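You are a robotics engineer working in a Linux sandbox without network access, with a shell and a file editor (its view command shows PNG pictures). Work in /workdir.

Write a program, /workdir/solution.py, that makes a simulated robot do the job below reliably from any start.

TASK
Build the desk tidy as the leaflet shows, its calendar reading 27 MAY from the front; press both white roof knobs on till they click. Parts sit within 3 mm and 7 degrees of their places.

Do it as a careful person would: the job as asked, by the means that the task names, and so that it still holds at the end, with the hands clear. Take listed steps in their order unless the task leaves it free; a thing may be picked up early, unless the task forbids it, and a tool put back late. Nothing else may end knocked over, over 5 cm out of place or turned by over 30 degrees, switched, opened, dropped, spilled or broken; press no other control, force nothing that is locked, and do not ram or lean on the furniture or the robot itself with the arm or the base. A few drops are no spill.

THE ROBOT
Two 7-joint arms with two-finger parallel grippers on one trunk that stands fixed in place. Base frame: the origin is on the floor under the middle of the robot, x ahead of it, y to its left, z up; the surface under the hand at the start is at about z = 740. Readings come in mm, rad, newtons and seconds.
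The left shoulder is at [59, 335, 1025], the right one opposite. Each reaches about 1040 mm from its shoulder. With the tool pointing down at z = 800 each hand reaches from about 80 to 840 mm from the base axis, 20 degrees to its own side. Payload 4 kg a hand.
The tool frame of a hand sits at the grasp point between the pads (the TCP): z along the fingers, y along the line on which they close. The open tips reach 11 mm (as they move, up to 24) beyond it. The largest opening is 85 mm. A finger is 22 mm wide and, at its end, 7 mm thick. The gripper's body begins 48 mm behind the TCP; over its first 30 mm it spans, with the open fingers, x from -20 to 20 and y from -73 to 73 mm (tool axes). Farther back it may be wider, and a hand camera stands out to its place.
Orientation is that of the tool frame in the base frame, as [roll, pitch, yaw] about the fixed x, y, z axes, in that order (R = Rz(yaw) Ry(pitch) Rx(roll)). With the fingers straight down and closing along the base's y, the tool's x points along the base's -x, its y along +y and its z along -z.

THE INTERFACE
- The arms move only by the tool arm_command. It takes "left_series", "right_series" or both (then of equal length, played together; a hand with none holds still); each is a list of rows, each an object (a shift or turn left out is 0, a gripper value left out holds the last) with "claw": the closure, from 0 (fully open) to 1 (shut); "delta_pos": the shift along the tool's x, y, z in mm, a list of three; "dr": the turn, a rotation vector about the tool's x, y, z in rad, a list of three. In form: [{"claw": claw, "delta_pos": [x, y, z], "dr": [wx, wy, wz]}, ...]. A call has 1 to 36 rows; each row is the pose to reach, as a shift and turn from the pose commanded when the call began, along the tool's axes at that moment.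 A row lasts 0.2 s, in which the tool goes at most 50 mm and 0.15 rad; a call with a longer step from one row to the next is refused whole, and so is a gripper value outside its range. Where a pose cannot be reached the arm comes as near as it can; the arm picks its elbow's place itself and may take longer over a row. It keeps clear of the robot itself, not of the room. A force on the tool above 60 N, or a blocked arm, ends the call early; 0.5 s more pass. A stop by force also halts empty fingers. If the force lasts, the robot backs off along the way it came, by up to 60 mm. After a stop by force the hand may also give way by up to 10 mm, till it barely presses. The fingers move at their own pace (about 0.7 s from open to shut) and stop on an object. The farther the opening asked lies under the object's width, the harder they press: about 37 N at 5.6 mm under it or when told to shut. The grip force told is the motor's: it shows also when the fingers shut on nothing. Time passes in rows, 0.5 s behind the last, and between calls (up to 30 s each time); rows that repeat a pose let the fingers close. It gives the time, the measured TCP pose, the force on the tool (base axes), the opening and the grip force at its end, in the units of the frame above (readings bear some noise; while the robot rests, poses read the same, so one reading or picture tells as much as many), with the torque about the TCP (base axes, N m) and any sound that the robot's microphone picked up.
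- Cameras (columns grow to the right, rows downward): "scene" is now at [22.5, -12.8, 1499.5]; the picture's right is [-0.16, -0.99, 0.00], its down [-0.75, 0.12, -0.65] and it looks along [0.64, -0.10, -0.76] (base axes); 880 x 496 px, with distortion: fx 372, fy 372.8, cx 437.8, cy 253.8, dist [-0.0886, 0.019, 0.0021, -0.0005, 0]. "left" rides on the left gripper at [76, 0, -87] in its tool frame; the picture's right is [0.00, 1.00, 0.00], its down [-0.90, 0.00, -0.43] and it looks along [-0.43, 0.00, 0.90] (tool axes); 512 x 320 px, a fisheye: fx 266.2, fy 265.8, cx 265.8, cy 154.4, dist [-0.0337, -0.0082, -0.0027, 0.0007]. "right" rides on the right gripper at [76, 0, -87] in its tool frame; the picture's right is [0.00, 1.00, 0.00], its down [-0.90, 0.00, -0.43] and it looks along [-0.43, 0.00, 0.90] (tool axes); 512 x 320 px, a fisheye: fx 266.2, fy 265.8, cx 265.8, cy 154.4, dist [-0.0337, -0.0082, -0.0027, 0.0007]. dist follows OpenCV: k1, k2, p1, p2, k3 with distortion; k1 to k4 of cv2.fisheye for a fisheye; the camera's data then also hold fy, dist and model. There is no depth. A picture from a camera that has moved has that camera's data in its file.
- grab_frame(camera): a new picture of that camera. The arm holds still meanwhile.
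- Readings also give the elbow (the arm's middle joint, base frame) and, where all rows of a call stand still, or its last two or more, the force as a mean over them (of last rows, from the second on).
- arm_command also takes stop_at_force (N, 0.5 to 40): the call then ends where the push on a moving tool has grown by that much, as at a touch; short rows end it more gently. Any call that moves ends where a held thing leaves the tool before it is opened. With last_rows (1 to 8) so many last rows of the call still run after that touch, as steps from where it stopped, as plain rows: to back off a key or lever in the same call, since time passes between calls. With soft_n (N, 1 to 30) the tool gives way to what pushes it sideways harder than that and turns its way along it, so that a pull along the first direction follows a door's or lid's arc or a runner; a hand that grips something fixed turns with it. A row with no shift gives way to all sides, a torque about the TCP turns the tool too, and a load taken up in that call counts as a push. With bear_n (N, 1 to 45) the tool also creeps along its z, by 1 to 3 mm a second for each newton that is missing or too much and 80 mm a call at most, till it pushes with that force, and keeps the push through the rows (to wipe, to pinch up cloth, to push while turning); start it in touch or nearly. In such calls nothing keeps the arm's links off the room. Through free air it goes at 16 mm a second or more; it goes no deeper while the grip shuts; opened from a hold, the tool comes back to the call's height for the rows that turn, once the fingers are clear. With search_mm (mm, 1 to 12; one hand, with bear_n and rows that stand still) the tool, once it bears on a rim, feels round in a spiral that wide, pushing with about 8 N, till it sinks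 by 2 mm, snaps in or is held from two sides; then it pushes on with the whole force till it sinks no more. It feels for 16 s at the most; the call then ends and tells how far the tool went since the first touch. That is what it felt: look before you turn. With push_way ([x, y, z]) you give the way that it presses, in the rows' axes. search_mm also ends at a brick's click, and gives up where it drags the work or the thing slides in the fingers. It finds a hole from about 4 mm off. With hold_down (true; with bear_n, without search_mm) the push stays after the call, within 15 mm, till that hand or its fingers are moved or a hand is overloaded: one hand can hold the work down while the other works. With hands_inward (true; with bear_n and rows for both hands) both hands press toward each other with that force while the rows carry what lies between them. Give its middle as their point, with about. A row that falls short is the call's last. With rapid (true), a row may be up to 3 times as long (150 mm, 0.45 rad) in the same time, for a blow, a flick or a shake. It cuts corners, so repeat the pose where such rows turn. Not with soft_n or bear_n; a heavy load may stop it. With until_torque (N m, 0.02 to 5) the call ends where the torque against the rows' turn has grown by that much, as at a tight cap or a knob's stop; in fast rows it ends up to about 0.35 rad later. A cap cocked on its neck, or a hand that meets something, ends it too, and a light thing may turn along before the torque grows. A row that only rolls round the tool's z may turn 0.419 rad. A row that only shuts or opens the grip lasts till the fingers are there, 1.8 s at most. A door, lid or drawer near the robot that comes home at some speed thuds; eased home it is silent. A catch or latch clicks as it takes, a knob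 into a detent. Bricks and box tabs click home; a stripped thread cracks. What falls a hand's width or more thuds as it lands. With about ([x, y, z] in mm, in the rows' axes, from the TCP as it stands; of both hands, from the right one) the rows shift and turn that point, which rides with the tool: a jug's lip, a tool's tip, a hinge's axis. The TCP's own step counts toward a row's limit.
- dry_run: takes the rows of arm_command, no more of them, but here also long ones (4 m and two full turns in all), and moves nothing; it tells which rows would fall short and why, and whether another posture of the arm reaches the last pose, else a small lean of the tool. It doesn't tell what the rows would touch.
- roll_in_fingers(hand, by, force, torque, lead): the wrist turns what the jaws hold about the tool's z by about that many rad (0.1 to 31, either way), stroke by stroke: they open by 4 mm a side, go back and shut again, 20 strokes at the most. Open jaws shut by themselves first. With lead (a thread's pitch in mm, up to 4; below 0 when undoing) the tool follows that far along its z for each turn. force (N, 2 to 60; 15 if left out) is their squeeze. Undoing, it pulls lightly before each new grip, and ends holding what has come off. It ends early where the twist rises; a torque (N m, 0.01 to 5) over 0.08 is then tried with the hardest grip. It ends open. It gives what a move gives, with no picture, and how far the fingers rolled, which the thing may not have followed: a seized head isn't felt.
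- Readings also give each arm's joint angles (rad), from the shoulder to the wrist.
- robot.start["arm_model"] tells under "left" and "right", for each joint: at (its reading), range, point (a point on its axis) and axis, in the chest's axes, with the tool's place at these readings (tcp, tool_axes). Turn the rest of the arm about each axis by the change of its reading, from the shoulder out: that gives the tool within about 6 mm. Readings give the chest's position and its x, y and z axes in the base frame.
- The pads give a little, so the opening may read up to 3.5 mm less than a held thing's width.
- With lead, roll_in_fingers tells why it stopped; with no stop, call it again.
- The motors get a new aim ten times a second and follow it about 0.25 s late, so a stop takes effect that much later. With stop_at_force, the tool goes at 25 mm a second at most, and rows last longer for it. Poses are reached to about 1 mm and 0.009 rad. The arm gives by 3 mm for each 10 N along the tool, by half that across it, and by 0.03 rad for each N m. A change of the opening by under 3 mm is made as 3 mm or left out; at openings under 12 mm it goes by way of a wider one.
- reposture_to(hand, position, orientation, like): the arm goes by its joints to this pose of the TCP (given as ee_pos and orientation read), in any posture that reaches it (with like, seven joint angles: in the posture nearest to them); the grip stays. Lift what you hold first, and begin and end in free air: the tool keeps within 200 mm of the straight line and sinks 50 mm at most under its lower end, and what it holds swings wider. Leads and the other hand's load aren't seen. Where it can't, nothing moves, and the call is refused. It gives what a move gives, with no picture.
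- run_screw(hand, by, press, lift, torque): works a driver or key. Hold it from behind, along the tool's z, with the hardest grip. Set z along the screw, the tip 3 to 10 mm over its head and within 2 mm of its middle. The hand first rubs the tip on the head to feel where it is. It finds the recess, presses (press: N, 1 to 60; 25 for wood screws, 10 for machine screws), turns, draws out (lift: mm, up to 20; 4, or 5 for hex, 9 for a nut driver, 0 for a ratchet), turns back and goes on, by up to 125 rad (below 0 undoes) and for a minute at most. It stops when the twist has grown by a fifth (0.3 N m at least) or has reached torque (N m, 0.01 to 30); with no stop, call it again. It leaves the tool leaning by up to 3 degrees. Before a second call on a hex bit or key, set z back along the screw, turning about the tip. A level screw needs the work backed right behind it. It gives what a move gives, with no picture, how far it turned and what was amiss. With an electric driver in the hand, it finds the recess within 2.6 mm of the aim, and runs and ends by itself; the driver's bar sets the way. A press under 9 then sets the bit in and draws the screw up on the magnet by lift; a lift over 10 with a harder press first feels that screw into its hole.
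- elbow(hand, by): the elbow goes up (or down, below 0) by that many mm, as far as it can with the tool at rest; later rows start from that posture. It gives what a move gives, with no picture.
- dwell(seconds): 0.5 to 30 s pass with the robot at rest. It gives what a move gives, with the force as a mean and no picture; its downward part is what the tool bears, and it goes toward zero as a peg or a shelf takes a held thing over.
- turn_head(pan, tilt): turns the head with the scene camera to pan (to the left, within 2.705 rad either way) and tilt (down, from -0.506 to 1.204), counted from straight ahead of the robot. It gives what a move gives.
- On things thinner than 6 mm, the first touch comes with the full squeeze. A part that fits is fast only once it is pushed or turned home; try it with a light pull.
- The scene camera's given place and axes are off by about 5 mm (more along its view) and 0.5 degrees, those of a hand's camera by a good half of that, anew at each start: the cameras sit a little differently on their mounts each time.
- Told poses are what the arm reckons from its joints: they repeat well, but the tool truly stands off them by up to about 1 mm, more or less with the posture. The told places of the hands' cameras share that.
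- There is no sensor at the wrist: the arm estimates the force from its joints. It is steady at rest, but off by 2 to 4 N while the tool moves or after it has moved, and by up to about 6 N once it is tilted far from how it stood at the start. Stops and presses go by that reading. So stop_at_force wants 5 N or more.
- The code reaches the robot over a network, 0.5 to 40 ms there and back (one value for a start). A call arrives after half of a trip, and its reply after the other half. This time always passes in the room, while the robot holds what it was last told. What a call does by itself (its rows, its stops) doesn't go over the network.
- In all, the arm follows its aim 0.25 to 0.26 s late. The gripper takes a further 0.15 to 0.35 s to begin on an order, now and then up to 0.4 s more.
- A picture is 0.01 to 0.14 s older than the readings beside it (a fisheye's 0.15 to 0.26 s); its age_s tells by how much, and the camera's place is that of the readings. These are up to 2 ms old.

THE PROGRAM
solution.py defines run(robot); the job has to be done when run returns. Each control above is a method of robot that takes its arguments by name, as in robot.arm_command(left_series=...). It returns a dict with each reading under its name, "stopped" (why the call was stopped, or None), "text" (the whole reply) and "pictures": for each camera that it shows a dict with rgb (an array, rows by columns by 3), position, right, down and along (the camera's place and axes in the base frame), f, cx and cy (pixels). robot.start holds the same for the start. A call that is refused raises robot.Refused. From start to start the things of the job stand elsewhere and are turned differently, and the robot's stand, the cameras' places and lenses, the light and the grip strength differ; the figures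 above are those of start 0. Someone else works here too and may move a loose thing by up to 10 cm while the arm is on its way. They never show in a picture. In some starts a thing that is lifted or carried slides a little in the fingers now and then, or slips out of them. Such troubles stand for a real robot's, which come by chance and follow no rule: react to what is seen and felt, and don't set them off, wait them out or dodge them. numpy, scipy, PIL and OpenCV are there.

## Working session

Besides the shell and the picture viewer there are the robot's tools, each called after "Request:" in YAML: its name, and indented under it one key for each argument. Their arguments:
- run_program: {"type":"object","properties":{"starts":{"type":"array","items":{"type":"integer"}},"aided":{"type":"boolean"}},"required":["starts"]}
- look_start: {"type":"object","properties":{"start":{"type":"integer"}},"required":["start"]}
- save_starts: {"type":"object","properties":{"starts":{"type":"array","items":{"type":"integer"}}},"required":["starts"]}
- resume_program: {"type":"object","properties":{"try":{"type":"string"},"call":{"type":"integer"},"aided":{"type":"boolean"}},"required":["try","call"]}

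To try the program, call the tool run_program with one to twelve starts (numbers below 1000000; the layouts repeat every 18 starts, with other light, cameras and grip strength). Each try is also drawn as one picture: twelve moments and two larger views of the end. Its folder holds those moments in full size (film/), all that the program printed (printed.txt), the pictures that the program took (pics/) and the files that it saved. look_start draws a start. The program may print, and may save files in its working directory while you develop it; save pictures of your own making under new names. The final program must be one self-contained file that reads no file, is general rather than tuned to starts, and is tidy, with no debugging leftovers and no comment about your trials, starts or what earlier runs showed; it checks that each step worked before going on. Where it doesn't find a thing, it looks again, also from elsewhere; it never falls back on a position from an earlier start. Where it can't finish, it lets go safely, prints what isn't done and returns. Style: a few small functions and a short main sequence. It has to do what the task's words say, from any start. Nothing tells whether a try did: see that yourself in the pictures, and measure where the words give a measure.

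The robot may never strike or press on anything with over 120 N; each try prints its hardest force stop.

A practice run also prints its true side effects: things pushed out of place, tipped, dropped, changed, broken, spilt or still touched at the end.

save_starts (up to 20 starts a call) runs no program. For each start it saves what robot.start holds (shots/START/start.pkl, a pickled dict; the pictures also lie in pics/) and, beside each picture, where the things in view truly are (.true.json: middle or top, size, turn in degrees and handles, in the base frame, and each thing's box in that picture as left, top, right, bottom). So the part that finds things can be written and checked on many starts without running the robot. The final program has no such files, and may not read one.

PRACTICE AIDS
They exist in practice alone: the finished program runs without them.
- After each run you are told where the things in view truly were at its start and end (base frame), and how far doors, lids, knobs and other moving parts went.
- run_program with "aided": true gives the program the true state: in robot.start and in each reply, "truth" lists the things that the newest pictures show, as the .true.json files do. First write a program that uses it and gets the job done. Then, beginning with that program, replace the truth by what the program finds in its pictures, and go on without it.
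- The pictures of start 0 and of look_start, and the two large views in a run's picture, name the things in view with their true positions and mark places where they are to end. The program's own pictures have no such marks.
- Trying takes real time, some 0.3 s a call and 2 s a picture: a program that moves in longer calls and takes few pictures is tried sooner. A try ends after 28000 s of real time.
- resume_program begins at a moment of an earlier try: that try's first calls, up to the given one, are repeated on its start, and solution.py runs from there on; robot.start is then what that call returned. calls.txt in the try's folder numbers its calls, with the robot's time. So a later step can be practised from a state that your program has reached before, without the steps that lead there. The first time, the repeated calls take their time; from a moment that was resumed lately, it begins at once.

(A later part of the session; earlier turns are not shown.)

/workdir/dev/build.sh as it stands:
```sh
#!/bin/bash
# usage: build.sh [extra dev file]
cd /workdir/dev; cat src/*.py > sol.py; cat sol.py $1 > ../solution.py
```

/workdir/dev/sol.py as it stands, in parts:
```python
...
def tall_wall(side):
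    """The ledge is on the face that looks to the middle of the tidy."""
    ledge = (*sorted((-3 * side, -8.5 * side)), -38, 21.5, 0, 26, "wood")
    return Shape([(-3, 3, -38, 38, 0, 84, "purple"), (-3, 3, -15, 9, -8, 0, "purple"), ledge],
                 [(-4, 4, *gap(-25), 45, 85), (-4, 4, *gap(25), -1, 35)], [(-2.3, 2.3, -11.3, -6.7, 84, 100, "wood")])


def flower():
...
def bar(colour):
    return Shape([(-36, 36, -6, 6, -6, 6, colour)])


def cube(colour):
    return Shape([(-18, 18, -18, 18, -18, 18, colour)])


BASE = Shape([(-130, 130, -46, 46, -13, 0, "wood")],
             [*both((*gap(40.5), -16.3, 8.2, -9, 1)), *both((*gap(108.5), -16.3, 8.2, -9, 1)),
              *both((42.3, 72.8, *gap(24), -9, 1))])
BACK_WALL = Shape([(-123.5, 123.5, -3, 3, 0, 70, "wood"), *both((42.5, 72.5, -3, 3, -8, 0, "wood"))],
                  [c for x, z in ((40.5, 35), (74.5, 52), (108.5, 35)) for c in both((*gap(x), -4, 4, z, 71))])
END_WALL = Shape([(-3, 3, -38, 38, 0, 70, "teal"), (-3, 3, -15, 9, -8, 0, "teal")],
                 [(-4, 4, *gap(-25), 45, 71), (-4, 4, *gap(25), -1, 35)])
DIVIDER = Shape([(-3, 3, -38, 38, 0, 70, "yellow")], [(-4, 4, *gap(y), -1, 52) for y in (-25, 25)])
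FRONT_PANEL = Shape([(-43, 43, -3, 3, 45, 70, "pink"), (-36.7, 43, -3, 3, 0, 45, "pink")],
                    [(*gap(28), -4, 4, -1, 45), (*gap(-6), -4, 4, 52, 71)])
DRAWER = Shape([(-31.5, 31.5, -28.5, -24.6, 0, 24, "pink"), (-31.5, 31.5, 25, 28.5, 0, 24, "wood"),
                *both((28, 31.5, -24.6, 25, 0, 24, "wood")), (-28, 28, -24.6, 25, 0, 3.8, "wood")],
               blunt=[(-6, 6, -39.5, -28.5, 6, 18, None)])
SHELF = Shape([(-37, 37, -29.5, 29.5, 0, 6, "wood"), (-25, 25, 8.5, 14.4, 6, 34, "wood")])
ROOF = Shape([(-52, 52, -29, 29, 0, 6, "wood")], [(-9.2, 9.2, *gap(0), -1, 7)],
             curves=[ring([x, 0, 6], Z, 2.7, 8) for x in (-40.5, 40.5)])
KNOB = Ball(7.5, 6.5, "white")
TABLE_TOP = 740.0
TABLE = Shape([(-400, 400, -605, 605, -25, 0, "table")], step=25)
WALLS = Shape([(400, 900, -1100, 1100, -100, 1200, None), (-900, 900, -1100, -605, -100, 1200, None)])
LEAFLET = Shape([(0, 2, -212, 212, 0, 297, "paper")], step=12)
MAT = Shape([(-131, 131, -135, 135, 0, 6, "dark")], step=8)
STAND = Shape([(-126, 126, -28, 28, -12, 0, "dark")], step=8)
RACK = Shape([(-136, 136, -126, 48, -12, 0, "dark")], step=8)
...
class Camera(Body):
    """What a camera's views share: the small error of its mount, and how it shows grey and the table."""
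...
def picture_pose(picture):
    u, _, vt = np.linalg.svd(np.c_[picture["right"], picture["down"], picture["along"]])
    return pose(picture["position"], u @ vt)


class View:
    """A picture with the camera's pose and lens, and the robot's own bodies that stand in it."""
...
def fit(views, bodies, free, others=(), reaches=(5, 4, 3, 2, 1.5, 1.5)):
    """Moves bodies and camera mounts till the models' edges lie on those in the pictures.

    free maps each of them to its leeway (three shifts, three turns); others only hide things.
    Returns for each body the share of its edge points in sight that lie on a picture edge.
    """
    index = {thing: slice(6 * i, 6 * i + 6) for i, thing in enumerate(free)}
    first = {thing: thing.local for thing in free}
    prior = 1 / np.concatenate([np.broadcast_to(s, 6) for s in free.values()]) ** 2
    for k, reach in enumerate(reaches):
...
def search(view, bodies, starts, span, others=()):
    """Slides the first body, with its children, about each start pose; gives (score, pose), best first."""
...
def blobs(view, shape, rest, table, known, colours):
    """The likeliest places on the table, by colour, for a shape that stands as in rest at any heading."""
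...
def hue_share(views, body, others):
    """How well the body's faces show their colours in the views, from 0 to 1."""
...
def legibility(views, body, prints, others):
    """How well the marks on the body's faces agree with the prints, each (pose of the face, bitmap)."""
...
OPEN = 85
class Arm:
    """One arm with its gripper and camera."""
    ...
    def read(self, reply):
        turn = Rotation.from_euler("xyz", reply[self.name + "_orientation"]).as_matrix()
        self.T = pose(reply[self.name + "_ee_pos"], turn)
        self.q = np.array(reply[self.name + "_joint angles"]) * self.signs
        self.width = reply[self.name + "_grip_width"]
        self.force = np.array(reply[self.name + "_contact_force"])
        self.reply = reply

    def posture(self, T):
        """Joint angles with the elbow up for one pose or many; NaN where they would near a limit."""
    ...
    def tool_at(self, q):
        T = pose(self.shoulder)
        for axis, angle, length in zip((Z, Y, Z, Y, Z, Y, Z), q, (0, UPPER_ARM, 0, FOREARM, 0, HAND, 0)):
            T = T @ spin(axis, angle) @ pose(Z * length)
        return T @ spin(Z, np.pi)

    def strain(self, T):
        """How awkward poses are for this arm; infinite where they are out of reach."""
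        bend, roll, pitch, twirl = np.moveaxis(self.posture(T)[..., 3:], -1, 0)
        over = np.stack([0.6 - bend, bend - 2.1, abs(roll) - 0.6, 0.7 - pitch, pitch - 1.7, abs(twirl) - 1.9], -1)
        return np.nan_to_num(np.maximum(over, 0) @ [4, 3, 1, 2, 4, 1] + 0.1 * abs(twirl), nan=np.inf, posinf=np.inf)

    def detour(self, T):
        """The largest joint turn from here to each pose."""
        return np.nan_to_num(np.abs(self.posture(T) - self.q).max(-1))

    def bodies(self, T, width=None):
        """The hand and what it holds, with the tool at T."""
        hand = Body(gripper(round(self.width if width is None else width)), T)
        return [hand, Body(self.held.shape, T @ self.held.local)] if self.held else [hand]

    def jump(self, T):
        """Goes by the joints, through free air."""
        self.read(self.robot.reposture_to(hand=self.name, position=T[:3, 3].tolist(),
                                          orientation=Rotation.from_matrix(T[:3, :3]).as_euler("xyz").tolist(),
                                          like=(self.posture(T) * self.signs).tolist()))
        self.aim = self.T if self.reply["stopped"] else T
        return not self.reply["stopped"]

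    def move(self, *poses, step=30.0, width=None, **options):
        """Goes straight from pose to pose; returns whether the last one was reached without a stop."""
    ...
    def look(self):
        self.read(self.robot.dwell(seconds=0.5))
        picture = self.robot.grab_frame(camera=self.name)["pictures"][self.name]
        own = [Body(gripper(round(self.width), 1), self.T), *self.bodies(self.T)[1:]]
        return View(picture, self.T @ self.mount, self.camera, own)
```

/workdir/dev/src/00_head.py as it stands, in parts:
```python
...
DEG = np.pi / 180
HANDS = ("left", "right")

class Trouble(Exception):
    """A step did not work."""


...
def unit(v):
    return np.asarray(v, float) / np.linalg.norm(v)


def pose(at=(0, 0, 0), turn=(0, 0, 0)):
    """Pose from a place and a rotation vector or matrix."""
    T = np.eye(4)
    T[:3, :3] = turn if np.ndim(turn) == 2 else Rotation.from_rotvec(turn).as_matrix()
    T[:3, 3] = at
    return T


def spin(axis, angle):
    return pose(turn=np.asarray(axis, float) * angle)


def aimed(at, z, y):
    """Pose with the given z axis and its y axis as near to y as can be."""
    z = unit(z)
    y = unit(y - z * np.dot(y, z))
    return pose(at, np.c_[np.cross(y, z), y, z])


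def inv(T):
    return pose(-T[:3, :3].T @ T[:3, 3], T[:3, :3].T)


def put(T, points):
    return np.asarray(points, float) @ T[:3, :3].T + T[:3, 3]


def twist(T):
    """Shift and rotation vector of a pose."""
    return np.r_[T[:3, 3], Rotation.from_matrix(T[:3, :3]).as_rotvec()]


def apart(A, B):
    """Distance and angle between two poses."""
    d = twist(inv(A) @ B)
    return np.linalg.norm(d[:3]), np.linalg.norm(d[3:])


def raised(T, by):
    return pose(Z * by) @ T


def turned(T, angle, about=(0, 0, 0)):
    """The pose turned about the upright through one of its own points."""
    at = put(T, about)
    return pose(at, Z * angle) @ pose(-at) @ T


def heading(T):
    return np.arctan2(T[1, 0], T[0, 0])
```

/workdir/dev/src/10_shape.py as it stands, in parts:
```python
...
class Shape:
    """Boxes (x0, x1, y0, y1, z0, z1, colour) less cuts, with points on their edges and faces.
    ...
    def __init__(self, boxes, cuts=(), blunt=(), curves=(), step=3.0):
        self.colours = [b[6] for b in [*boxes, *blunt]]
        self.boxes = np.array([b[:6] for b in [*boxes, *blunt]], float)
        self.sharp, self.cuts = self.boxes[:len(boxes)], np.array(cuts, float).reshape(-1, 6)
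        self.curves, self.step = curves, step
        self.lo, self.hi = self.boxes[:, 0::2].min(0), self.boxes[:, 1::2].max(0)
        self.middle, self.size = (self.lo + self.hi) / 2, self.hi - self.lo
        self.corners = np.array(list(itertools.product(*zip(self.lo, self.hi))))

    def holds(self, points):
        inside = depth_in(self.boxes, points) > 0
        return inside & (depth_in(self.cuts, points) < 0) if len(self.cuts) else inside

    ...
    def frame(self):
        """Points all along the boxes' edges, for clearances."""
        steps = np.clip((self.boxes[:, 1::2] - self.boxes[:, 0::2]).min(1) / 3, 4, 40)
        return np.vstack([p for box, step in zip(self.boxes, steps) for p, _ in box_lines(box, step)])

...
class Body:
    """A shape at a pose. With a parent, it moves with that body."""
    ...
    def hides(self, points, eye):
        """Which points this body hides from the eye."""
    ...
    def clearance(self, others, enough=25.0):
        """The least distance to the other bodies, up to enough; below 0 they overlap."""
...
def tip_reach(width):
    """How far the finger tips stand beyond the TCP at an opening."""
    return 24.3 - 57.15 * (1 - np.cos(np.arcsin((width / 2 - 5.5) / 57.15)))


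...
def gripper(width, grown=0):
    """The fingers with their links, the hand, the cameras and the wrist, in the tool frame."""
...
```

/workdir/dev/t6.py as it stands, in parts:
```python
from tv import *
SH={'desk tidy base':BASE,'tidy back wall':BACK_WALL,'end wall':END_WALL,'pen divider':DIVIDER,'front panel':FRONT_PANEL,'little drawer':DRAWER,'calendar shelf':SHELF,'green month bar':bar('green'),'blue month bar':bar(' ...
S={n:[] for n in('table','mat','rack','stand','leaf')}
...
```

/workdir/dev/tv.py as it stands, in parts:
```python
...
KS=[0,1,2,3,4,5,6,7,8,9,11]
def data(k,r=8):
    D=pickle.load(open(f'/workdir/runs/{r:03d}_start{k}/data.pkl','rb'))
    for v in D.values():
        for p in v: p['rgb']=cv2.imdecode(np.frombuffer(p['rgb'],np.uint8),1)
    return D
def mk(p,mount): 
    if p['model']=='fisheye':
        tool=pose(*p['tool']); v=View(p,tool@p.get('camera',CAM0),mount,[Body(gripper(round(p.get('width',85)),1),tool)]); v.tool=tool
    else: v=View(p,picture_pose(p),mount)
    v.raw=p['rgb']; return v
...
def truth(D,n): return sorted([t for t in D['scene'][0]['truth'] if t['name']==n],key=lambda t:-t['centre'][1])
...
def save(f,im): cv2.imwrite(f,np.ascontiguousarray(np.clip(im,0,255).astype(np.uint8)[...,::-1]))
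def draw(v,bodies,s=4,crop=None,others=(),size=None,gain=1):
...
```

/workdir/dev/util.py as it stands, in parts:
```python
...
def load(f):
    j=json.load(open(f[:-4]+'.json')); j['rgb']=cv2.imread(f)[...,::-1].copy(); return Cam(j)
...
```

```bash
cd /workdir/dev; cat > src/17_parts.py <<'EOF'
# Printed marks as bitmaps: digits of 16 x 24 dots a mm apart, words of 48 x 12 dots 2/3 mm apart.
MARKS = {
    "0": "01800ff01ff83ffc7c3c781e781ef81ef81ef81ef81ff81ff81ff81ff81ff81ef81ef81e783e7c3c3ffc3ff80ff003c0",
    "1": "01c007e00fe03fe07fe073e001e001e001e001e001e001e001e001e001e001e003e003e003f03ffe7fff7fff7fff7fff",
    "2": "000007f01ffc3ffe7c3e781e301f001e001e003e007e00fc01f803f007e00fc01f803f007e00ff00ffffffffffffffff",
    "3": "03c01ff83ffc7ffe7c3e781e001e001e003e00fc03f803f803fc007e003f001f301f781ff83f7fff7ffe3ffc1ff80000",
    "4": "00000078007c00fc01fc03fc03fc077c0e3c0e3c1c3c3c3c783c703cf03cf87effffffffffff00fe007e003e003e003c",
    "7": "ffffffffffffffff001f003e003c007c00f800f001f001e003e003c007c007c007800f800f800f800f800f800f800f80",
    "8": "07e01ff83ffc7c3e781e781e781e781e3c3c3ffc0ff00ff03ffc7c3e781ef81ff81ff81ff81f781e7c3e3ffc1ff807e0",
    "MAY": "00000020000001e1c070030001e3e0ff9f8003fff1ff3f8003fffffe3f0003fffffe3f00"
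           "03fffffe3e0003ffffff3c0001ffffff3c0001ffff9e3c0001ff7f0c3c00001c0e000800",
    "JUNE": "07800ce0c7fc07cc1cf0effc03dc1cf8ef1801dc1cf8ef0001dc1cfcef0001dc1cffeffc"
            "01dc1cffeffc01dc1ce7ef00018c1ce7ef003f8f38e3ef803f87f8c3effe1e03e001c7fc",
    "JULY": "00c003c0081001ff07e01c3801ff07f01ef001ff87f00ff001ff87f007e001ff87f007c0"
            "01ff87f803c001ff8ff803c007fffffe03c00ff7fffe07c00fe3fffe07c00fc1f8f86180"}


def printed(text, depth, normal, up=Z):
    """A printed face: its pose on the part and its marks at two dots a mm."""
    rows, scale = (24, 2) if len(text) == 1 else (12, 4 / 3)
    dots = np.unpackbits(np.frombuffer(bytes.fromhex(MARKS[text]), np.uint8)).reshape(rows, -1)
    marks = np.pad(cv2.resize(dots.astype(np.float32), None, fx=scale, fy=scale), 3)
    return aimed(depth * normal, normal, up), cv2.GaussianBlur(marks, (0, 0), 1)


Grip = namedtuple("Grip", "T width cost")


def grips(at, across, width, tilts=(0, 15, 30, 42), up=Z, play=11.0, cost=0.0):
    """Grips in a part's frame that close along across and reach down to at, leaning by each tilt either way."""
    found = []
    for tilt in sorted({side * t * DEG for t in tilts for side in (1, -1)}):
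        back, rise = put(spin(across, tilt), up), 11 * np.sin(tilt)
        tips = at + abs(rise) * up - np.clip(rise, -play, play) * np.cross(across, up)
        found += [Grip(aimed(tips + back * tip_reach(width), -back, flip * across), width, cost + 3 * tilt ** 2)
                  for flip in (1, -1)]
    return found


def spare_grips(shape):
    """Grips across the whole of a shape, for each way it can lie."""
    found, middle = [], (shape.sharp[:, 0::2].min(0) + shape.sharp[:, 1::2].max(0)) / 2
    for rest, across in itertools.product(shape.rests, AXES):
        if abs(rest[2, :3] @ across) < 0.1:
            up = unit(rest[2, :3] - across * (rest[2, :3] @ across))
            side, points = np.cross(across, up), shape.frame - middle
            span = points[np.abs(points @ side) < 12] @ across
            height = max((points @ up).max() - 16, 2 - put(rest, middle)[2])
            if np.ptp(span) < 79:
                found += grips(middle + up * height + across * (span.min() + span.max()) / 2, across, np.ptp(span),
                               (0, 20, 35, 55), up, np.ptp(points @ side) / 2 - 6, 0.5)
    return found


ONE_WAY = [np.eye(4)]
TWO_WAYS = [np.eye(4), spin(Z, np.pi)]
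CUBE_WAYS = [pose(turn=R.round()) for R in Rotation.create_group("O").as_matrix()]
BAR_WAYS = [S for S in CUBE_WAYS if S[0, 0]]


class Part(Body):
    """A piece of the kit, and how it goes into the tidy.

    place is its pose there, same lists the turns of it that are as good, and holds the grips to set it with.
    way lists the poses, from its place, that it is led through; at the last one it is let go. With a push,
    it is then pushed home at that height. It is lined up with the part named in on, or else with the base.
    """

    def __init__(self, name, shape, place, holds, same=ONE_WAY, way=ONE_WAY, push=None, on=None, prints=()):
        super().__init__(shape)
        self.name, self.place, self.same, self.way, self.push, self.on = name, place, same, way, push, on
        self.holds = [hold._replace(T=S @ hold.T) for S in (same if len(same) > 2 else ONE_WAY) for hold in holds]
        self.grips = self.holds + (spare_grips(shape) if len(shape.sharp) else [])
        self.prints, self.placed, self.home = prints, False, None


def rolled(x, z, angle, edge):
    """A shift, and a roll about the bottom edge at x = edge that lifts the other one."""
    return pose([x + edge, 0, z], Y * angle * DEG * np.sign(edge)) @ pose(-X * edge)


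def kit():
    """The parts in the order of the leaflet."""
    sides = {"left": -1, "right": 1}
    bar_hold = grips(Z * 0, Y, 12, (0, 15))
    cube_hold = grips(Z * 2, Y, 36, (0, 15))
    return [
        Part("back wall", BACK_WALL, pose(24 * Y), grips(52 * Z, Y, 6), TWO_WAYS),
        *(Part(f"{n} tall wall", tall_wall(s), pose([40.5 * s, -1, 0]), grips(64 * Z, X, 6)) for n, s in sides.items()),
        *(Part(f"{n} end wall", END_WALL, pose([108.5 * s, -1, 0]), grips(52 * Z, X, 6)) for n, s in sides.items()),
        *(Part(f"{n} front panel", FRONT_PANEL, pose([80.5 * s, -26, 0], Z * np.pi * (s < 0)),
               grips([-6, 0, 52], Y, 6, (0, 15)) + grips([-6, 0, 58], Y, 6, (0, 15, 30), cost=1)) for n, s in sides.items()),
        *(Part(f"{n} divider", DIVIDER, pose([74.5 * s, -1, 0]),
               grips(53 * Z, X, 6) + grips(58 * Z, X, 6, cost=1), TWO_WAYS) for n, s in sides.items()),
        Part("drawer", DRAWER, pose(-8.5 * Y), grips([0, -26.5, 18.7], Y, 3.9, (0,)),
             way=[rolled(2, 28, 7, -31.5), rolled(2, 22, 7, -31.5), rolled(-0.8, 22, 7, -31.5),
                  pose([-0.8, 0, 22]), pose([0, 0, 15]), pose()]),
        Part("shelf", SHELF, pose([0, -9, 26]), grips([0, 11.45, 19], Y, 5.9, (0,)),
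             way=[pose([0, -6, 0])], push=1.5),
        Part("green bar", bar("green"), pose([0, -6.5, 38]), bar_hold, BAR_WAYS, [pose(-19 * Y)], 5.5, "shelf"),
        Part("blue bar", bar("blue"), pose([0, -18.5, 38]), bar_hold, BAR_WAYS, [pose(-10 * Y)], 5.5, "shelf"),
        Part("white bar", bar("white"), pose([0, -30.5, 38]), grips(Z * 1.5, Y, 12, (0,)), way=[pose([0, -1.2, 5])],
             push=5.5, on="shelf", prints=[printed("MAY", 6, -Y), printed("JUNE", 6, Z, Y), printed("JULY", 6, Y)]),
        Part("pink cube", cube("pink"), pose([-18.5, -19, 62]), cube_hold, on="shelf", way=[pose([4, -1, 50]), pose([4, -1, 4]), pose([-0.3, -1, 4]), pose([-0.3, -1, 0])],
             prints=[printed("2", 18, -Y), printed("0", 18, Z, Y), printed("1", 18, -X), printed("3", 18, X),
                     printed("4", 18, Y)]),
        Part("cream cube", cube("cream"), pose([18.5, -19, 62]), cube_hold, on="shelf", way=[pose([0, -1, 0])],
             prints=[printed("7", 18, -Y), printed("8", 18, -Z, -Y), printed("0", 18, -X, -Y)]),
        Part("roof", ROOF, pose([0, -10, 84]), grips(Z * -1, Y, 58, (0, 15, 30)), TWO_WAYS),
        *(Part(f"{n} knob", KNOB, pose([40.5 * s, -10, 96.5]), grips(-4.5 * Z, Y, 15),
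               [spin(Z, a * DEG) for a in range(0, 360, 30)], on=f"{n} tall wall") for n, s in sides.items()),
        Part("flower", flower(), pose([0, -10, 90]), grips(20 * Z, Y, 6), TWO_WAYS, on="roof")]


# How the flat parts come packed in their rack.
RACKED = {"left end wall": pose([-110, 0, 0]), "left divider": pose([-66, 0, -8]), "left tall wall": pose([-22, 0, 0]),
          "right end wall": pose([22, 0, 0]), "right divider": pose([66, 0, -8]), "right tall wall": pose([110, 0, 0]),
          "left front panel": pose([-79.2, -92, -8], Z * np.pi), "right front panel": pose([20.9, -92, -8]),
          "flower": pose([105, -92, 0])}


EOF
cat > src/40_desk.py <<'EOF'
# ---------------------------------------------------------------- the desk: what is where, and moving about

STILL = [0.01] * 3 + [1e-4] * 3
MOUNT = [3, 3, 3, 0.006, 0.006, 0.006]


class Desk:
    """Both arms, and all that is known to stand on the table."""

    def __init__(self, robot):
        self.robot, self.head = robot, Camera()
        self.arms = [Arm(robot, name) for name in HANDS]
        self.table, self.leaflet, self.mat, self.rack, self.stand, self.base = (
            Body(shape) for shape in (TABLE, LEAFLET, MAT, RACK, STAND, BASE))
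        self.walls = Body(WALLS, np.eye(4), self.table)
        self.parts = {part.name: part for part in kit()}

    def tidy(self):
        return [self.base, *(part for part in self.parts.values() if part.placed)]

    def things(self, *without):
        """What stands on the table, as far as it has been found."""
        every = [self.leaflet, self.mat, self.rack, self.stand, self.base, *self.parts.values()]
        without = [*without, *(arm.held for arm in self.arms)]
        return [body for body in every if body.local is not None and body not in without]

    def goal(self, part):
        under = self.parts.get(part.on)
        return (under.T @ inv(under.place) if under else self.base.T) @ part.place

    def floor(self, point):
        """The height of the table, or of the mat on it, under a point."""
        on_mat = self.mat.local is not None and MAT.holds(put(inv(self.mat.T), point) * [1, 1, 0] + Z)
        return TABLE_TOP + MAT.hi[2] * on_mat

    def room(self, bodies, *without, enough=25.0):
        """The least distance from the bodies to anything in the room."""
        fixed = [self.table, self.walls] if self.table.local is not None else []
        return min(body.clearance(self.things(*without) + fixed, enough) for body in bodies)

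    def free_space(self, *without):
        """A function that tells how far points on the table are from its edge and from the things on it."""
        cell, corner = 3, self.table.T[:2, 3] - 900
        free = np.zeros((600, 600), np.uint8)
        for body in [self.table, *self.things(*without)]:
            outline = (put(body.T, body.shape.corners)[:, :2] - corner) / cell
            cv2.fillConvexPoly(free, cv2.convexHull(outline.round().astype(np.int32)), int(body is self.table))
        gaps = cell * cv2.distanceTransform(free, cv2.DIST_L2, 5).T
        return lambda points: gaps[tuple(np.moveaxis((points[..., :2] - corner) / cell + 0.5, -1, 0).astype(int))]

    def headroom(self, shape, T, *without, gap=15.0):
        """How far a shape at T has to rise till it can be carried off."""
        for rise in range(150, -1, -3):
            if self.room([Body(shape, raised(T, rise))], *without, enough=gap) < gap:
                return rise + 3
        return 0

    def swept_room(self, arm, A, B):
        """The least room along a move by the joints."""
        start, end = arm.posture(A), arm.posture(B)
        if np.isnan(start).any() or np.isnan(end).any():
            return -np.inf
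        count = int(np.abs(end - start) @ [25, 25, 0, 20, 12, 12, 6]) + 3
        return min(self.room(arm.bodies(arm.tool_at(q))) for q in np.linspace(start, end, count))

    def travel(self, arm, T):
        """Takes the hand through free air to T, over whatever is in the way; the other arm makes way first."""
        for other in self.arms:
            if other is not arm and T is not arm.rest:
                self.park(other)

        def lifted(T, height):
            inward = unit((arm.shoulder - T[:3, 3]) * [1, 1, 0])
            tries = [pose(inward * d + Z * max(height - T[2, 3], 0)) @ T for d in (0, 30, -30, 60, -60, 100, 150)]
            return next((U for U in tries if arm.strain(U) < np.inf), T)

        start, best = arm.aim, (-np.inf, None)
        wanted = min(self.room(arm.bodies(start)), self.room(arm.bodies(T)), 22) - 3
        for height in (0, 860, 910, 960, 1010, 1070):
            route = [start, lifted(start, height), lifted(T, height), T]
            legs = [(A, B) for A, B in zip(route, route[1:]) if not np.allclose(A, B)]
            best = max(best, (min((self.swept_room(arm, *leg) for leg in legs), default=wanted), legs), key=lambda b: b[0])
            if best[0] >= wanted:
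                break
        if best[0] < min(wanted, 5):
            raise Trouble(f"the {arm.name} arm has no free way")
        for _, B in best[1]:
            if not arm.jump(B):
                raise Trouble(f"the {arm.name} arm was stopped: {arm.reply['stopped']}")

    def park(self, arm):
        if arm.aim is not arm.rest:
            self.travel(arm, arm.rest)

    def viewpoints(self, arm, point, distance, variety=1.0, without=()):
        """Tool poses from which the hand's camera sees a point, each as unlike those before it as is handy."""
        eyes = [spin(Z, a * DEG) @ spin(Y, slant * DEG) @ pose(Z * distance) @ spin(X, np.pi) @ spin(Z, roll * DEG)
                for slant in (15, 33, 50) for a in range(0, 360, 30) for roll in range(0, 360, 30)]
        tools = pose(point) @ np.array(eyes) @ inv(arm.mount)
        slants = np.arccos(np.array(eyes)[:, 2, 3] / distance)
        costs = 0.5 * arm.strain(tools) + 2 * (1 + tools[:, 2, 2]) + 2 * abs(slants - 0.6) + 0.3 * arm.detour(tools)
        novelty = np.full(len(tools), 1.7)
        while costs.min() < np.inf:
            i = np.argmin(costs - variety * novelty)
            T, costs[i] = tools[i], np.inf
            eye = (T @ arm.mount)[:3, 3]
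            hidden = any(body.hides(np.array([point]), eye)[0] for body in self.things(*without))
            if not hidden and self.room(arm.bodies(T, OPEN), enough=30) >= 30:
                yield T
                novelty = np.minimum(novelty, Rotation.from_matrix(T[:3, :3].T @ tools[:, :3, :3]).magnitude())

    def stereo(self, arm, baseline=50):
        """Two pictures: one from here and one from a step aside."""
        views = [arm.look()]
        steps = [pose(put(spin(Z, a * DEG), X * baseline) + 10 * Z) @ arm.aim for a in range(0, 360, 45)]
        across = [abs((T[:3, 3] - arm.aim[:3, 3]) @ arm.aim[:3, 1]) / baseline for T in steps]
        costs = [arm.strain(T) - self.room(arm.bodies(T)) / 2 - 3 * a for T, a in zip(steps, across)]
        if min(costs) < np.inf:
            arm.move(steps[np.argmin(costs)])
            views.append(arm.look())
        return views


EOF
cat > src/50_find.py <<'EOF'
# ---------------------------------------------------------------- finding things

def spot(desk, view, bodies, rests, headings, count=3, span=16, outline=None, colours=None):
    """Likely poses for a body and its children anywhere on the table, as (score, pose), best first."""
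    outline, known, found = outline or bodies[0].shape, desk.things(*bodies), []
    masked = [body for body in known if body is not desk.mat]
    for rest in rests:
        rest = pose(-put(rest, outline.middle) * [1, 1, 0]) @ rest
        places = blobs(view, outline, raised(rest, TABLE_TOP + 3), desk.table, masked,
                       colours or set(outline.colours) - {None})
        for place in places[:count]:
            starts = [pose([*place[:2], desk.floor(place)], Z * a * DEG) @ rest for a in headings]
            found += search(view, bodies, starts, span, known)[:1]
    return sorted(found, key=lambda f: -f[0])


def polish(desk, view, bodies, T):
    """Sets a body that stands level to the pose near T that suits one view best."""
    root, others = bodies[0], desk.things(*bodies)
    root.T = search(view, bodies, [turned(T, a * DEG) for a in (-4, -2, 0, 2, 4)], 12, others)[0][1]
    pivot = Body(None, pose(root.T[:3, 3]))
    models = [Body(body.shape, inv(pivot.T) @ body.T, pivot) for body in bodies]
    fit([view], models, {pivot: [5, 5, 0.1, 1e-4, 1e-4, 0.05]}, others, (3, 2, 1.5))
    root.T = models[0].T


def overview(desk, pan=-0.05):
    """A picture of the whole table from the head, with the arms out of the way."""
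    for arm in desk.arms:
        desk.park(arm)
    desk.robot.turn_head(pan=pan, tilt=0.9)
    picture = desk.robot.grab_frame(camera="scene")["pictures"]["scene"]
    return View(picture, picture_pose(picture), desk.head, [arm.bodies(arm.T)[0] for arm in desk.arms])


def find_furniture(desk, view):
    """Finds the table, the leaflet, the mat, the rack, the base and the back wall; tells whether all were seen."""
    def take(bodies, found, least):
        if found and found[0][0] > least:
            polish(desk, view, bodies, found[0][1])
        return bodies[0].local is not None

    table, rack, wall = desk.table, desk.rack, desk.parts["back wall"]
    table.T = search(view, [table], [pose([x, y, TABLE_TOP]) for x in (570, 650, 730) for y in (-80, 0, 80)], 44)[0][1]
    for _ in range(2):
        fit([view], [table], {table: [20, 20, 0.1, 1e-4, 1e-4, 0.01], desk.head: [4, 4, 6, 0.008, 0.008, 0.008]}, (), (6, 4, 2))
    leaning = [table.T @ pose([185, y, 0], Z * a * DEG) @ spin(Y, 29 * DEG) for y in (0, 110) for a in range(-9, 10, 3)]
    racked = [Body(desk.parts[name].shape, T, rack) for name, T in RACKED.items()]
    if not (take([desk.leaflet], search(view, [desk.leaflet], leaning, 60), 0.02)
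            and take([desk.mat], spot(desk, view, [desk.mat], ONE_WAY, range(-12, 13, 3), 3, 30), 0.02)
            and take([rack, *racked], spot(desk, view, [rack, *racked], [pose(12 * Z)], range(-135, -44, 5), 1, 36,
                                           Shape([(-120, 110, -92, 38, 0, 70, None)]),
                                           ("teal", "purple", "yellow", "pink")), 0.02)):
        return False
    for name, body in zip(RACKED, racked):
        desk.parts[name].T = desk.parts[name].home = body.T
    if not (take([desk.base], spot(desk, view, [desk.base], [pose(13 * Z)], range(0, 180, 4)), 0.02)
            and take([wall], spot(desk, view, [wall], [pose(12 * Z)], range(-130, -50, 4)), 0.02)):
        return False
    desk.stand.T = wall.home = wall.T
    return True


def headings_for(shape):
    return [0] if shape is KNOB else range(0, 90 if np.ptp(shape.size) == 0 else 360, 10)


def survey(desk):
    """Finds everything roughly with the head's camera."""
    for pan in (-0.05, 0.15, -0.25):
        view = overview(desk, pan)
        if find_furniture(desk, view):
            return find_loose(desk, view)
    raise Trouble("the kit is not in sight")


def find_loose(desk, view):
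    """Finds the parts that lie about, plain colours before those that could be mistaken."""
    loose = [part for part in desk.parts.values() if part.home is None and not part.placed]
    for part in loose:
        part.local = None
    for part in sorted(loose, key=lambda p: (p.shape.colours[-1] not in ("pink", "green", "blue"), -p.shape.size.prod())):
        found = spot(desk, view, [part], part.shape.rests[:1], headings_for(part.shape), 4)
        if found and found[0][0] > 0.02:
            polish(desk, view, [part], found[0][1])


def settle(desk, views, part, guesses):
    """Fits a part to the views from each guess; keeps the best pose if it is a good one."""
    others, results = desk.things(part), []
    for T in guesses:
        pivot = Body(None, pose(put(T, part.shape.middle)))
        model = Body(part.shape, inv(pivot.T) @ T, pivot)
        turns = [1e-4] * 3 if part.shape is KNOB else [0.04, 0.04, 0.1]
        fit(views, [model], {pivot: [5, 5, 5, *turns]}, others, (6, 5, 4, 3, 2, 2, 1.5, 1.5))
        share = min(fit([view], [model], {pivot: STILL}, others, (1.5,))[0] for view in views)
        results.append((share, hue_share(views, model, others), model.T))
    share, hue, T = max(results, key=lambda r: r[0] * (r[1] + 0.3), default=(0, 0, None))
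    NOTE("settle", part.name, share, hue, len(guesses))
    if share < 0.45 or hue < 0.25:
        return False
    part.parent, part.local = None, T
    return True


def read_prints(desk, views, part):
    """Turns a bar's or a cube's pose to the one that its printed faces show; tells whether they were clear."""
    ways = CUBE_WAYS if np.ptp(part.shape.size) == 0 else BAR_WAYS
    scores = [legibility(views, Body(part.shape, part.T @ S), part.prints, desk.things(part)) for S in ways]
    part.T = part.T @ ways[np.argmax(scores)]
    NOTE("prints", part.name, np.sort(scores)[::-1][:3], part.T[2, :3])
    return max(scores) > np.sort(scores)[-2] + 0.05


def recognise(desk, views, part):
    """Measures a part that is in the views near where it is believed to be."""
    others, T, middle = desk.things(part), part.T, part.shape.middle
    flips = [0] if part.home is not None or part.shape not in (DRAWER, SHELF) else [0, 90, 180, 270]
    wobble = [0] if part.shape is KNOB else range(-6, 7, 3) if part.home is not None else range(-18, 19, 6)
    guesses = sorted((search(views[0], [part], [turned(T, (a + b) * DEG, middle) for b in wobble], 24, others)[0]
                      for a in flips), key=lambda f: -f[0])
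    return settle(desk, views, part, [T for _, T in guesses[:3]])


def handiest(desk, point):
    """The arm to look at a point with."""
    return min(desk.arms, key=lambda arm: np.linalg.norm((point - arm.shoulder)[:2]) + 80 * (arm.aim is arm.rest))


def lookouts(desk, near):
    """Ever wider views of the table: about a point, from the head, then all over with the hands."""
    def from_hand(point, count):
        arm = ready(desk, handiest(desk, point))
        for T in itertools.islice(desk.viewpoints(arm, point, 300, without=[desk.mat]), count):
            desk.travel(arm, T)
            yield arm.look()

    if near is not None:
        yield from from_hand(np.r_[near[:2], TABLE_TOP + 15], 2)
    yield overview(desk)
    for y, x in itertools.product((-450, -230, 0, 230, 450), (-280, -70, 140)):
        yield from from_hand(put(desk.table.T, [x, y, 15]), 1)


def guesses(desk, part):
    """Where a part may be: first where it is believed to be, then whatever looks like it."""
    tried, near = [], None
    if part.local is not None:
        near = part.middle
        yield part.T
    for view in lookouts(desk, near):
        part.local, part.home = None, None
        rests = part.shape.rests[:1] if part.prints or "bar" in part.name else part.shape.rests
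        for score, T in spot(desk, view, [part], rests, headings_for(part.shape))[:2]:
            NOTE("guess", part.name, score, T[:3, 3])
            if score > 0.06 and sum(np.linalg.norm(T[:3, 3] - p) < 15 for p in tried) < 2:
                tried.append(T[:3, 3])
                yield T


def find(desk, part):
    """Measures where a part lies, looking further afield if need be; gives the arm and the views."""
    for T in guesses(desk, part):
        part.parent, part.local = None, T
        arm = ready(desk, handiest(desk, part.middle))
        point = part.middle if part.home is None else put(part.T, part.shape.middle + Z * part.shape.size[2] / 3)
        views = []
        distance = 150 + part.shape.size.max() / 2
        for spot_ in itertools.islice(desk.viewpoints(arm, point, distance, without=[part]), 3):
            arm.grip(OPEN) if arm.width < OPEN - 5 else None
            desk.travel(arm, spot_)
            views = desk.stereo(arm) + views
            if not recognise(desk, views, part):
                break
            if not part.prints or read_prints(desk, views, part):
                return views
    raise Trouble(f"the {part.name} is not to be found")


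def measure_tidy(desk, views, camera=None):
    """Fits the base and the parts in it to the views; gives each one's share of edges seen."""
    tidy = desk.tidy()
    free = {desk.base: [4, 4, 0.5, 0.002, 0.002, 0.04], **{part: [0.15] * 3 + [0.003] * 3 for part in tidy[1:]}}
    free.update({camera: MOUNT} if camera else {})
    others = desk.things(*tidy)
    if camera:
        fit(views, tidy, {desk.base: free[desk.base], camera: MOUNT}, others, (10, 8, 6, 5, 4, 3))
    else:
        fit(views, tidy, {desk.base: free[desk.base]}, others, (5, 4, 3))
    shares = fit(views, tidy, free, others, (2, 1.5, 1.5))
    NOTE("tidy", np.round(shares, 2), desk.base.T[:3, 3], heading(desk.base.T) / DEG)
    return shares


def find_tidy(desk, views, camera=None):
    """Like measure_tidy, after a search round the believed pose; the bare base may also lie the other way round."""
    tidy, results = desk.tidy(), []
    T, mount = desk.base.T, views[0].camera.local
    for flip in (0, 180) if len(tidy) == 1 else (0,):
        views[0].camera.local = mount
        starts = [turned(T, (flip + a) * DEG) for a in range(-6, 7, 2)]
        desk.base.T = search(views[0], tidy, starts, 24, desk.things(*tidy))[0][1]
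        results.append((np.mean(measure_tidy(desk, views, camera)), desk.base.T, views[0].camera.local))
    share, desk.base.T, views[0].camera.local = max(results, key=lambda r: r[0])
    return share > 0.5


def ready(desk, arm):
    """The arm, after its camera's mount has been measured from several views of the tidy."""
    for _ in range(3):
        if arm.calibrated:
            return arm
        places = desk.viewpoints(arm, desk.base.T[:3, 3], 240 + 40 * len(desk.tidy()[1:2]), 4, desk.tidy())
        views = []
        for T in sorted(itertools.islice(places, 5), key=lambda T: arm.posture(T)[6]):
            desk.travel(arm, T)
            views.append(arm.look())
        arm.calibrated = len(views) > 2 and find_tidy(desk, views, arm.camera)
        if not arm.calibrated:
            arm.camera.local = np.eye(4)
            spot_tidy(desk)
    raise Trouble("the base is not to be found")


def spot_tidy(desk):
    """Finds the tidy anew, roughly, with the head's camera."""
    view, tidy = overview(desk), desk.tidy()
    starts = [pose([x, y, 0]) @ turned(desk.base.T, a * DEG)
              for x in (-70, 0, 70) for y in (-70, 0, 70) for a in range(-40, 41, 8)]
    polish(desk, view, tidy, search(view, tidy, starts, 36, desk.things(*tidy))[0][1])


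EOF
cat > src/60_plan.py <<'EOF'
# ---------------------------------------------------------------- planning

Step = namedtuple("Step", "arm grip opening take leave final")


def let_go_width(grip):
    return min(max(grip.width + 7, 12), OPEN)


def staging_poses(desk, part):
    """Poses on free spots of the table in which a part can be laid down to be gripped anew."""
    spots = np.mgrid[300:760:12, -500:500:12, TABLE_TOP:TABLE_TOP + 1].reshape(3, -1).T
    spare = np.minimum(desk.free_space(part)(spots) - np.linalg.norm(part.shape.size) / 2, 55)
    best = [spots[np.argmax(6 * spare - np.linalg.norm(spots[:, :2] - [480, y], axis=1))] for y in (-230, 230)]
    return [pose(at, Z * a * DEG) @ rest for at in best for a in range(0, 360, 45) for rest in part.shape.rests]


def plan(desk, part):
    """The first step of the handiest way to bring a part to its place, laying it down on the way if need be."""
    slack = [0] if part.home is not None else [0, 15, -15, 30, -30]
    starts = [turned(part.T, a * DEG, part.shape.middle) for a in slack]
    goals = [desk.goal(part) @ S for S in (part.same if len(part.same) <= 2 else ONE_WAY * 0 + part.same)]
    nodes = np.array([*starts, *goals, *staging_poses(desk, part)])
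    index = np.arange(len(nodes))[:, None]
    is_start, is_goal = index < len(starts), (index >= len(starts)) & (index < len(starts) + len(goals))
    options = list(itertools.product(desk.arms, part.grips))

    tools = nodes[:, None] @ np.array([grip.T for grip in part.grips])
    costs = np.hstack([arm.strain(tools) + arm.strain(raised(tools, 80)) + is_start * (
        0.3 * arm.detour(tools) + 2 * (arm.aim is arm.rest)) for arm in desk.arms]) + [g.cost for _, g in options]
    costs[:len(starts)] += np.abs(slack)[:, None] / 4
    lowest = np.stack([(nodes[:, 2, :3] @ put(grip.T, gripper(round(grip.width)).box_corners).T).min(1)
                       for grip in part.grips] * 2, 1) + nodes[:, 2, 3:] - TABLE_TOP
    drop = np.where(is_goal, 0, np.maximum(1.5 - lowest, 0))
    may_set = np.tile(np.arange(len(part.grips)) < len(part.holds), 2)
    take = np.where(~is_goal & (drop < 1.2), costs, np.inf)
    leave = np.where(np.where(is_goal, may_set, ~is_start & (drop < 8)), costs + drop / 2, np.inf)

    def opening(node, grip):
        angle = abs(slack[node]) * DEG if node < len(starts) else 0
        return min(grip.width / np.cos(angle) + 22 * np.tan(angle) + 16, OPEN)

    @lru_cache(maxsize=None)
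    def can_take(node, option):
        grip = options[option][1]
        hand = Body(gripper(round(opening(node, grip))), nodes[node] @ grip.T)
        lying = Body(part.shape, part.T if node < len(starts) else nodes[node])
        return hand.clearance([lying], 2) > 1 and all(
            desk.room([Body(hand.shape, raised(hand.T, rise))], part, enough=2) > 0.2 for rise in (0, 25, 50))

    @lru_cache(maxsize=None)
    def can_leave(node, option):
        arm, grip = options[option]
        if is_goal[node, 0]:
            way = [desk.goal(part) @ W @ inv(desk.goal(part)) @ nodes[node] @ grip.T for W in part.way]
        else:
            way = [raised(nodes[node] @ grip.T, drop[node, option])]
        hands = [Body(gripper(round(grip.width)), T) for T in way] + [Body(gripper(round(let_go_width(grip))), way[-1])]
        return arm.strain(np.array([*way, raised(way[-1], 120 * is_goal[node, 0])])).max() < np.inf and (
            desk.room(hands, part, enough=2) > 0.2)

    for _ in range(600):
        value = np.where(is_goal[:, 0], 0, np.inf)
        for _ in range(5):
            onward = (leave + value[:, None]).min(0)
            value = np.where(is_goal[:, 0], 0, (take + onward).min(1) + 12)
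        node, steps = np.argmin(value[:len(starts)]), []
        if value[node] == np.inf:
            break
        while not is_goal[node, 0] and len(steps) < 6:
            option = np.argmin(take[node] + onward)
            steps.append((node, option, np.argmin(leave[:, option] + value)))
            node = steps[-1][2]
        for a, option, b in steps:
            take[a, option] += 0 if can_take(a, option) else np.inf
            leave[b, option] += 0 if can_leave(b, option) else np.inf
        if all(take[a, option] + leave[b, option] < np.inf for a, option, b in steps):
            a, option, b = steps[0]
            arm, grip = options[option]
            NOTE("plan", part.name, arm.name, len(steps), round(value[a], 1), "slack", slack[a], "w", grip.width,
                 "tilts", np.degrees(np.arccos(-np.array([(nodes[n] @ options[o][1].T)[2, 2] for x, o, y in steps for n in (x, y)]).clip(-1, 1))).round())
            return Step(arm, grip, opening(a, grip), nodes[a], raised(nodes[b], drop[b, option]), is_goal[b, 0])
    raise Trouble(f"there is no way to grip and place the {part.name}")


def drag_route(desk):
    """Poses that slide and turn the tidy, round the loose parts, till it faces the robot within easy reach."""
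    cell, turn = 12, 10 * DEG
    here = np.r_[desk.base.T[:2, 3], heading(desk.base.T)]
    grid = here + np.moveaxis(np.mgrid[-26:27, -26:27, 0:36], 0, -1) * [cell, cell, turn]
    rim = BASE.frame[BASE.frame[:, 2] == 0] @ [1, 1j, 0]
    rim = np.unique(rim)[::2] * np.exp(1j * grid[..., 2:]) + (grid @ [1, 1j, 0])[..., None]
    gaps = desk.free_space(*desk.tidy())(np.stack([rim.real, rim.imag], -1)).min(-1)
    toll = 0.2 + 300 * np.exp(-gaps / 5)
    off = np.hypot(grid[..., 0] - 480, grid[..., 1] - 10) / cell
    askew = np.abs(np.angle(np.exp(1j * (grid[..., 2] + np.pi / 2)))) / turn
    value = ending = 0.5 * off ** 2 + 6 * askew ** 2 + 6 * toll
    moves = np.moveaxis(np.mgrid[-1:2, -1:2, -1:2], 0, -1)
    lengths = np.linalg.norm(moves * [1, 1, 1.5], axis=-1)
    for _ in range(120):
        value = np.minimum(value, toll + ndimage.grey_erosion(value, structure=-lengths, mode="wrap"))
        value[[0, -1]], value[:, [0, -1]] = 1e9, 1e9
    path = [np.array([26, 26, 0])]
    while value[tuple(path[-1] % [53, 53, 36])] < ending[tuple(path[-1] % [53, 53, 36])] and len(path) < 120:
        near = path[-1] + moves.reshape(-1, 3)
        totals = value[tuple((near % [53, 53, 36]).T)] + np.where(lengths > 0, lengths, np.inf).ravel()
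        path.append(near[np.argmin(totals)])
    path = ndimage.uniform_filter1d(np.array([path[0], *path, path[-1]], float), 3, 0, mode="nearest")
    NOTE("drag", len(path), "gap", min(gaps[tuple(p.round().astype(int) % [53, 53, 36])] for p in path[3:] ) if len(path) > 3 else 0, (here + path[-1] * [cell, cell, turn]) / [1, 1, DEG])
    return [pose([x, y, desk.base.T[2, 3]], Z * a) for x, y, a in here + path * [cell, cell, turn]]


EOF
python3 - <<'EOF'
def sub(f,a,b,n=1):
    s=open(f).read(); assert a in s,(f,a); open(f,'w').write(s.replace(a,b,n))
sub('src/10_shape.py','''    def holds(self, points):''','''        self.box_corners = np.array([c for box in self.boxes for c in itertools.product(*box.reshape(3, 2))])

    def holds(self, points):''')
sub('src/10_shape.py','''self.hi))))

        self.box''','''self.hi))))
        self.box''')
sub('src/00_head.py','class Trouble','''def NOTE(*words):
    pass


class Trouble''')
EOF
cat > t10.py <<'EOF'
from tv import *
import sol
class R:
    def __init__(s,k): s.start=pickle.load(open(f'/workdir/shots/{k}/start.pkl','rb'))
NAMES={'desk tidy base':'base','tidy back wall':'back wall','little drawer':'drawer','calendar shelf':'shelf','green month bar':'green bar','blue month bar':'blue bar','white month bar':'white bar','pink date cube':'pink cube','cream date cube':'cream cube'}
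if __name__=='__main__':
  ims=[]
  for k in KS:
    t0=time.time(); D=data(k); d=Desk(R(k)); v=mk(D['scene'][0],d.head); v.own=[a.bodies(a.rest)[0] for a in d.arms]
    ok=find_furniture(d,v); find_loose(d,v)
    print(k,ok,d.table.T[:2,3].round(),twist(d.head.T)[:3].round(),'rack',(d.parts['left end wall'].middle-truth(D,'end wall')[0]['centre'])[:2].round(),end=' ')
    for n,m in NAMES.items():
        b=d.base if m=='base' else d.parts[m]; t=truth(D,n)
        if t: print(m[:4],'none' if b.local is None else '%.0f,%.0f'%(np.linalg.norm(b.middle[:2]-t[0]['centre'][:2]),(heading(b.T)/DEG-t[0]['yaw']+45)%90-45),end='; ')
    print([d.parts[n].middle[:2].round().tolist() if d.parts[n].local is not None else None for n in ('roof','cream cube','left knob','right knob')],'%.0fs'%(time.time()-t0))
    ims.append(draw(v,d.things()+[d.table],s=2)[250:800,350:1550])
    pickle.dump({n:b.local for n,b in [*d.parts.items(),*((n,getattr(d,n)) for n in 'table leaflet mat rack stand base'.split())]},open(f'/tmp/lay{k}.pkl','wb'))
  for i in range(3): save(f'/tmp/a{i}.png',grid(ims[4*i:4*i+4],1) if 0 else grid([im[:,500:] for im in ims[4*i:4*i+4]],2))
EOF
./build.sh; python3 t10.py
```

```text
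0 True [685. -36.] [0. 2. 5.] rack [2. 3.] base 255,35; back 785,-26; draw 3,-0; shel 366,8; gree 1,-0; blue 5,0; whit 5,-0; pink 3,-1; [[799.0, -296.0], [655.0, -102.0], [650.0, -452.0], [634.0, -453.0]] 21s
1 True [574. -36.] [ 0. -4. -9.] rack [-3.  3.] base 2,0; back 2,1; draw 2,-1; shel 3,0; gree 2,0; blue 2,0; whit 1,-1; pink 3,0; [[693.0, -280.0], [512.0, -447.0], [606.0, -444.0], [496.0, -511.0]] 19s
2 True [674. -33.] [-0. -3. -8.] rack [-3.  6.] base 4,-0; back 677,1; draw 4,1; shel 2,0; gree 1,-0; blue 5,-0; whit 2,1; pink 2,-3; [[793.0, -278.0], [612.0, -445.0], [705.0, -538.0], [874.0, -403.0]] 17s
3 True [639.  61.] [ 1. -3. -8.] rack [6. 1.] base 8,0; back 9,1; draw 11,0; shel 8,-0; gree 8,0; blue 6,2; whit 6,-0; pink 9,-1; [[765.0, -178.0], [575.0, -338.0], [447.0, -151.0], [447.0, 13.0]] 20s
4 True [686.  13.] [0. 1. 0.] rack [ 2. -2.] base 5,-0; back 693,-12; draw 4,-1; shel 11,1; gree 6,-1; blue 5,-6; whit 6,1; pink 7,1; [[798.0, -235.0], [615.0, -400.0], [520.0, -407.0], [815.0, -113.0]] 17s
5 True [628. -98.] [-0. -3. -6.] rack [ 2. -7.] base 10,-0; back 755,-30; draw 15,0; shel 301,-7; gree 14,0; blue 12,0; whit 15,-2; pink 13,1; [[686.0, -628.0], [567.0, -508.0], [543.0, -405.0], [708.0, -435.0]] 20s
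6 False [729.  19.] [-0. -1. -3.] rack [3. 5.] base 270,-7; back 234,7; draw 2,1; shel 3,0; gree 2,1; blue 3,1; whit 2,0; pink 3,0; [[848.0, -227.0], [666.0, -393.0], [581.0, -307.0], [767.0, -122.0]] 23s
7 True [578.  59.] [-0. -4. -9.] rack [-1. -2.] base 3,-0; back 4,0; draw 7,-0; shel 4,-0; gree 9,-0; blue 6,-0; whit 11,2; pink 10,-2; [[662.0, -190.0], [476.0, -353.0], [534.0, -368.0], [789.0, -366.0]] 18s
8 True [636.  68.] [-0. -3. -8.] rack [3. 8.] base 282,-40; back 738,28; draw 6,1; shel 5,-1; gree 7,1; blue 4,0; whit 8,-4; pink 6,1; [[751.0, -177.0], [737.0, -139.0], [818.0, -70.0], [878.0, -317.0]] 19s
9 True [573.  14.] [-0. -2. -6.] rack [-5. -1.] base 4,0; back 3,-0; draw 4,1; shel 4,0; gree 5,0; blue 6,-0; whit 4,0; pink 4,-3; [[691.0, -250.0], [675.0, -192.0], [441.0, -270.0], [330.0, -176.0]] 22s
11 True [630. -36.] [-0.  1.  4.] rack [-3.  4.] base 3,-0; back 606,-10; draw 284,24; shel 6,0; gree 3,0; blue 2,1; whit 2,0; pink 3,1; [[765.0, -94.0], [574.0, -422.0], [597.0, -190.0], [519.0, -130.0]] 18s
```

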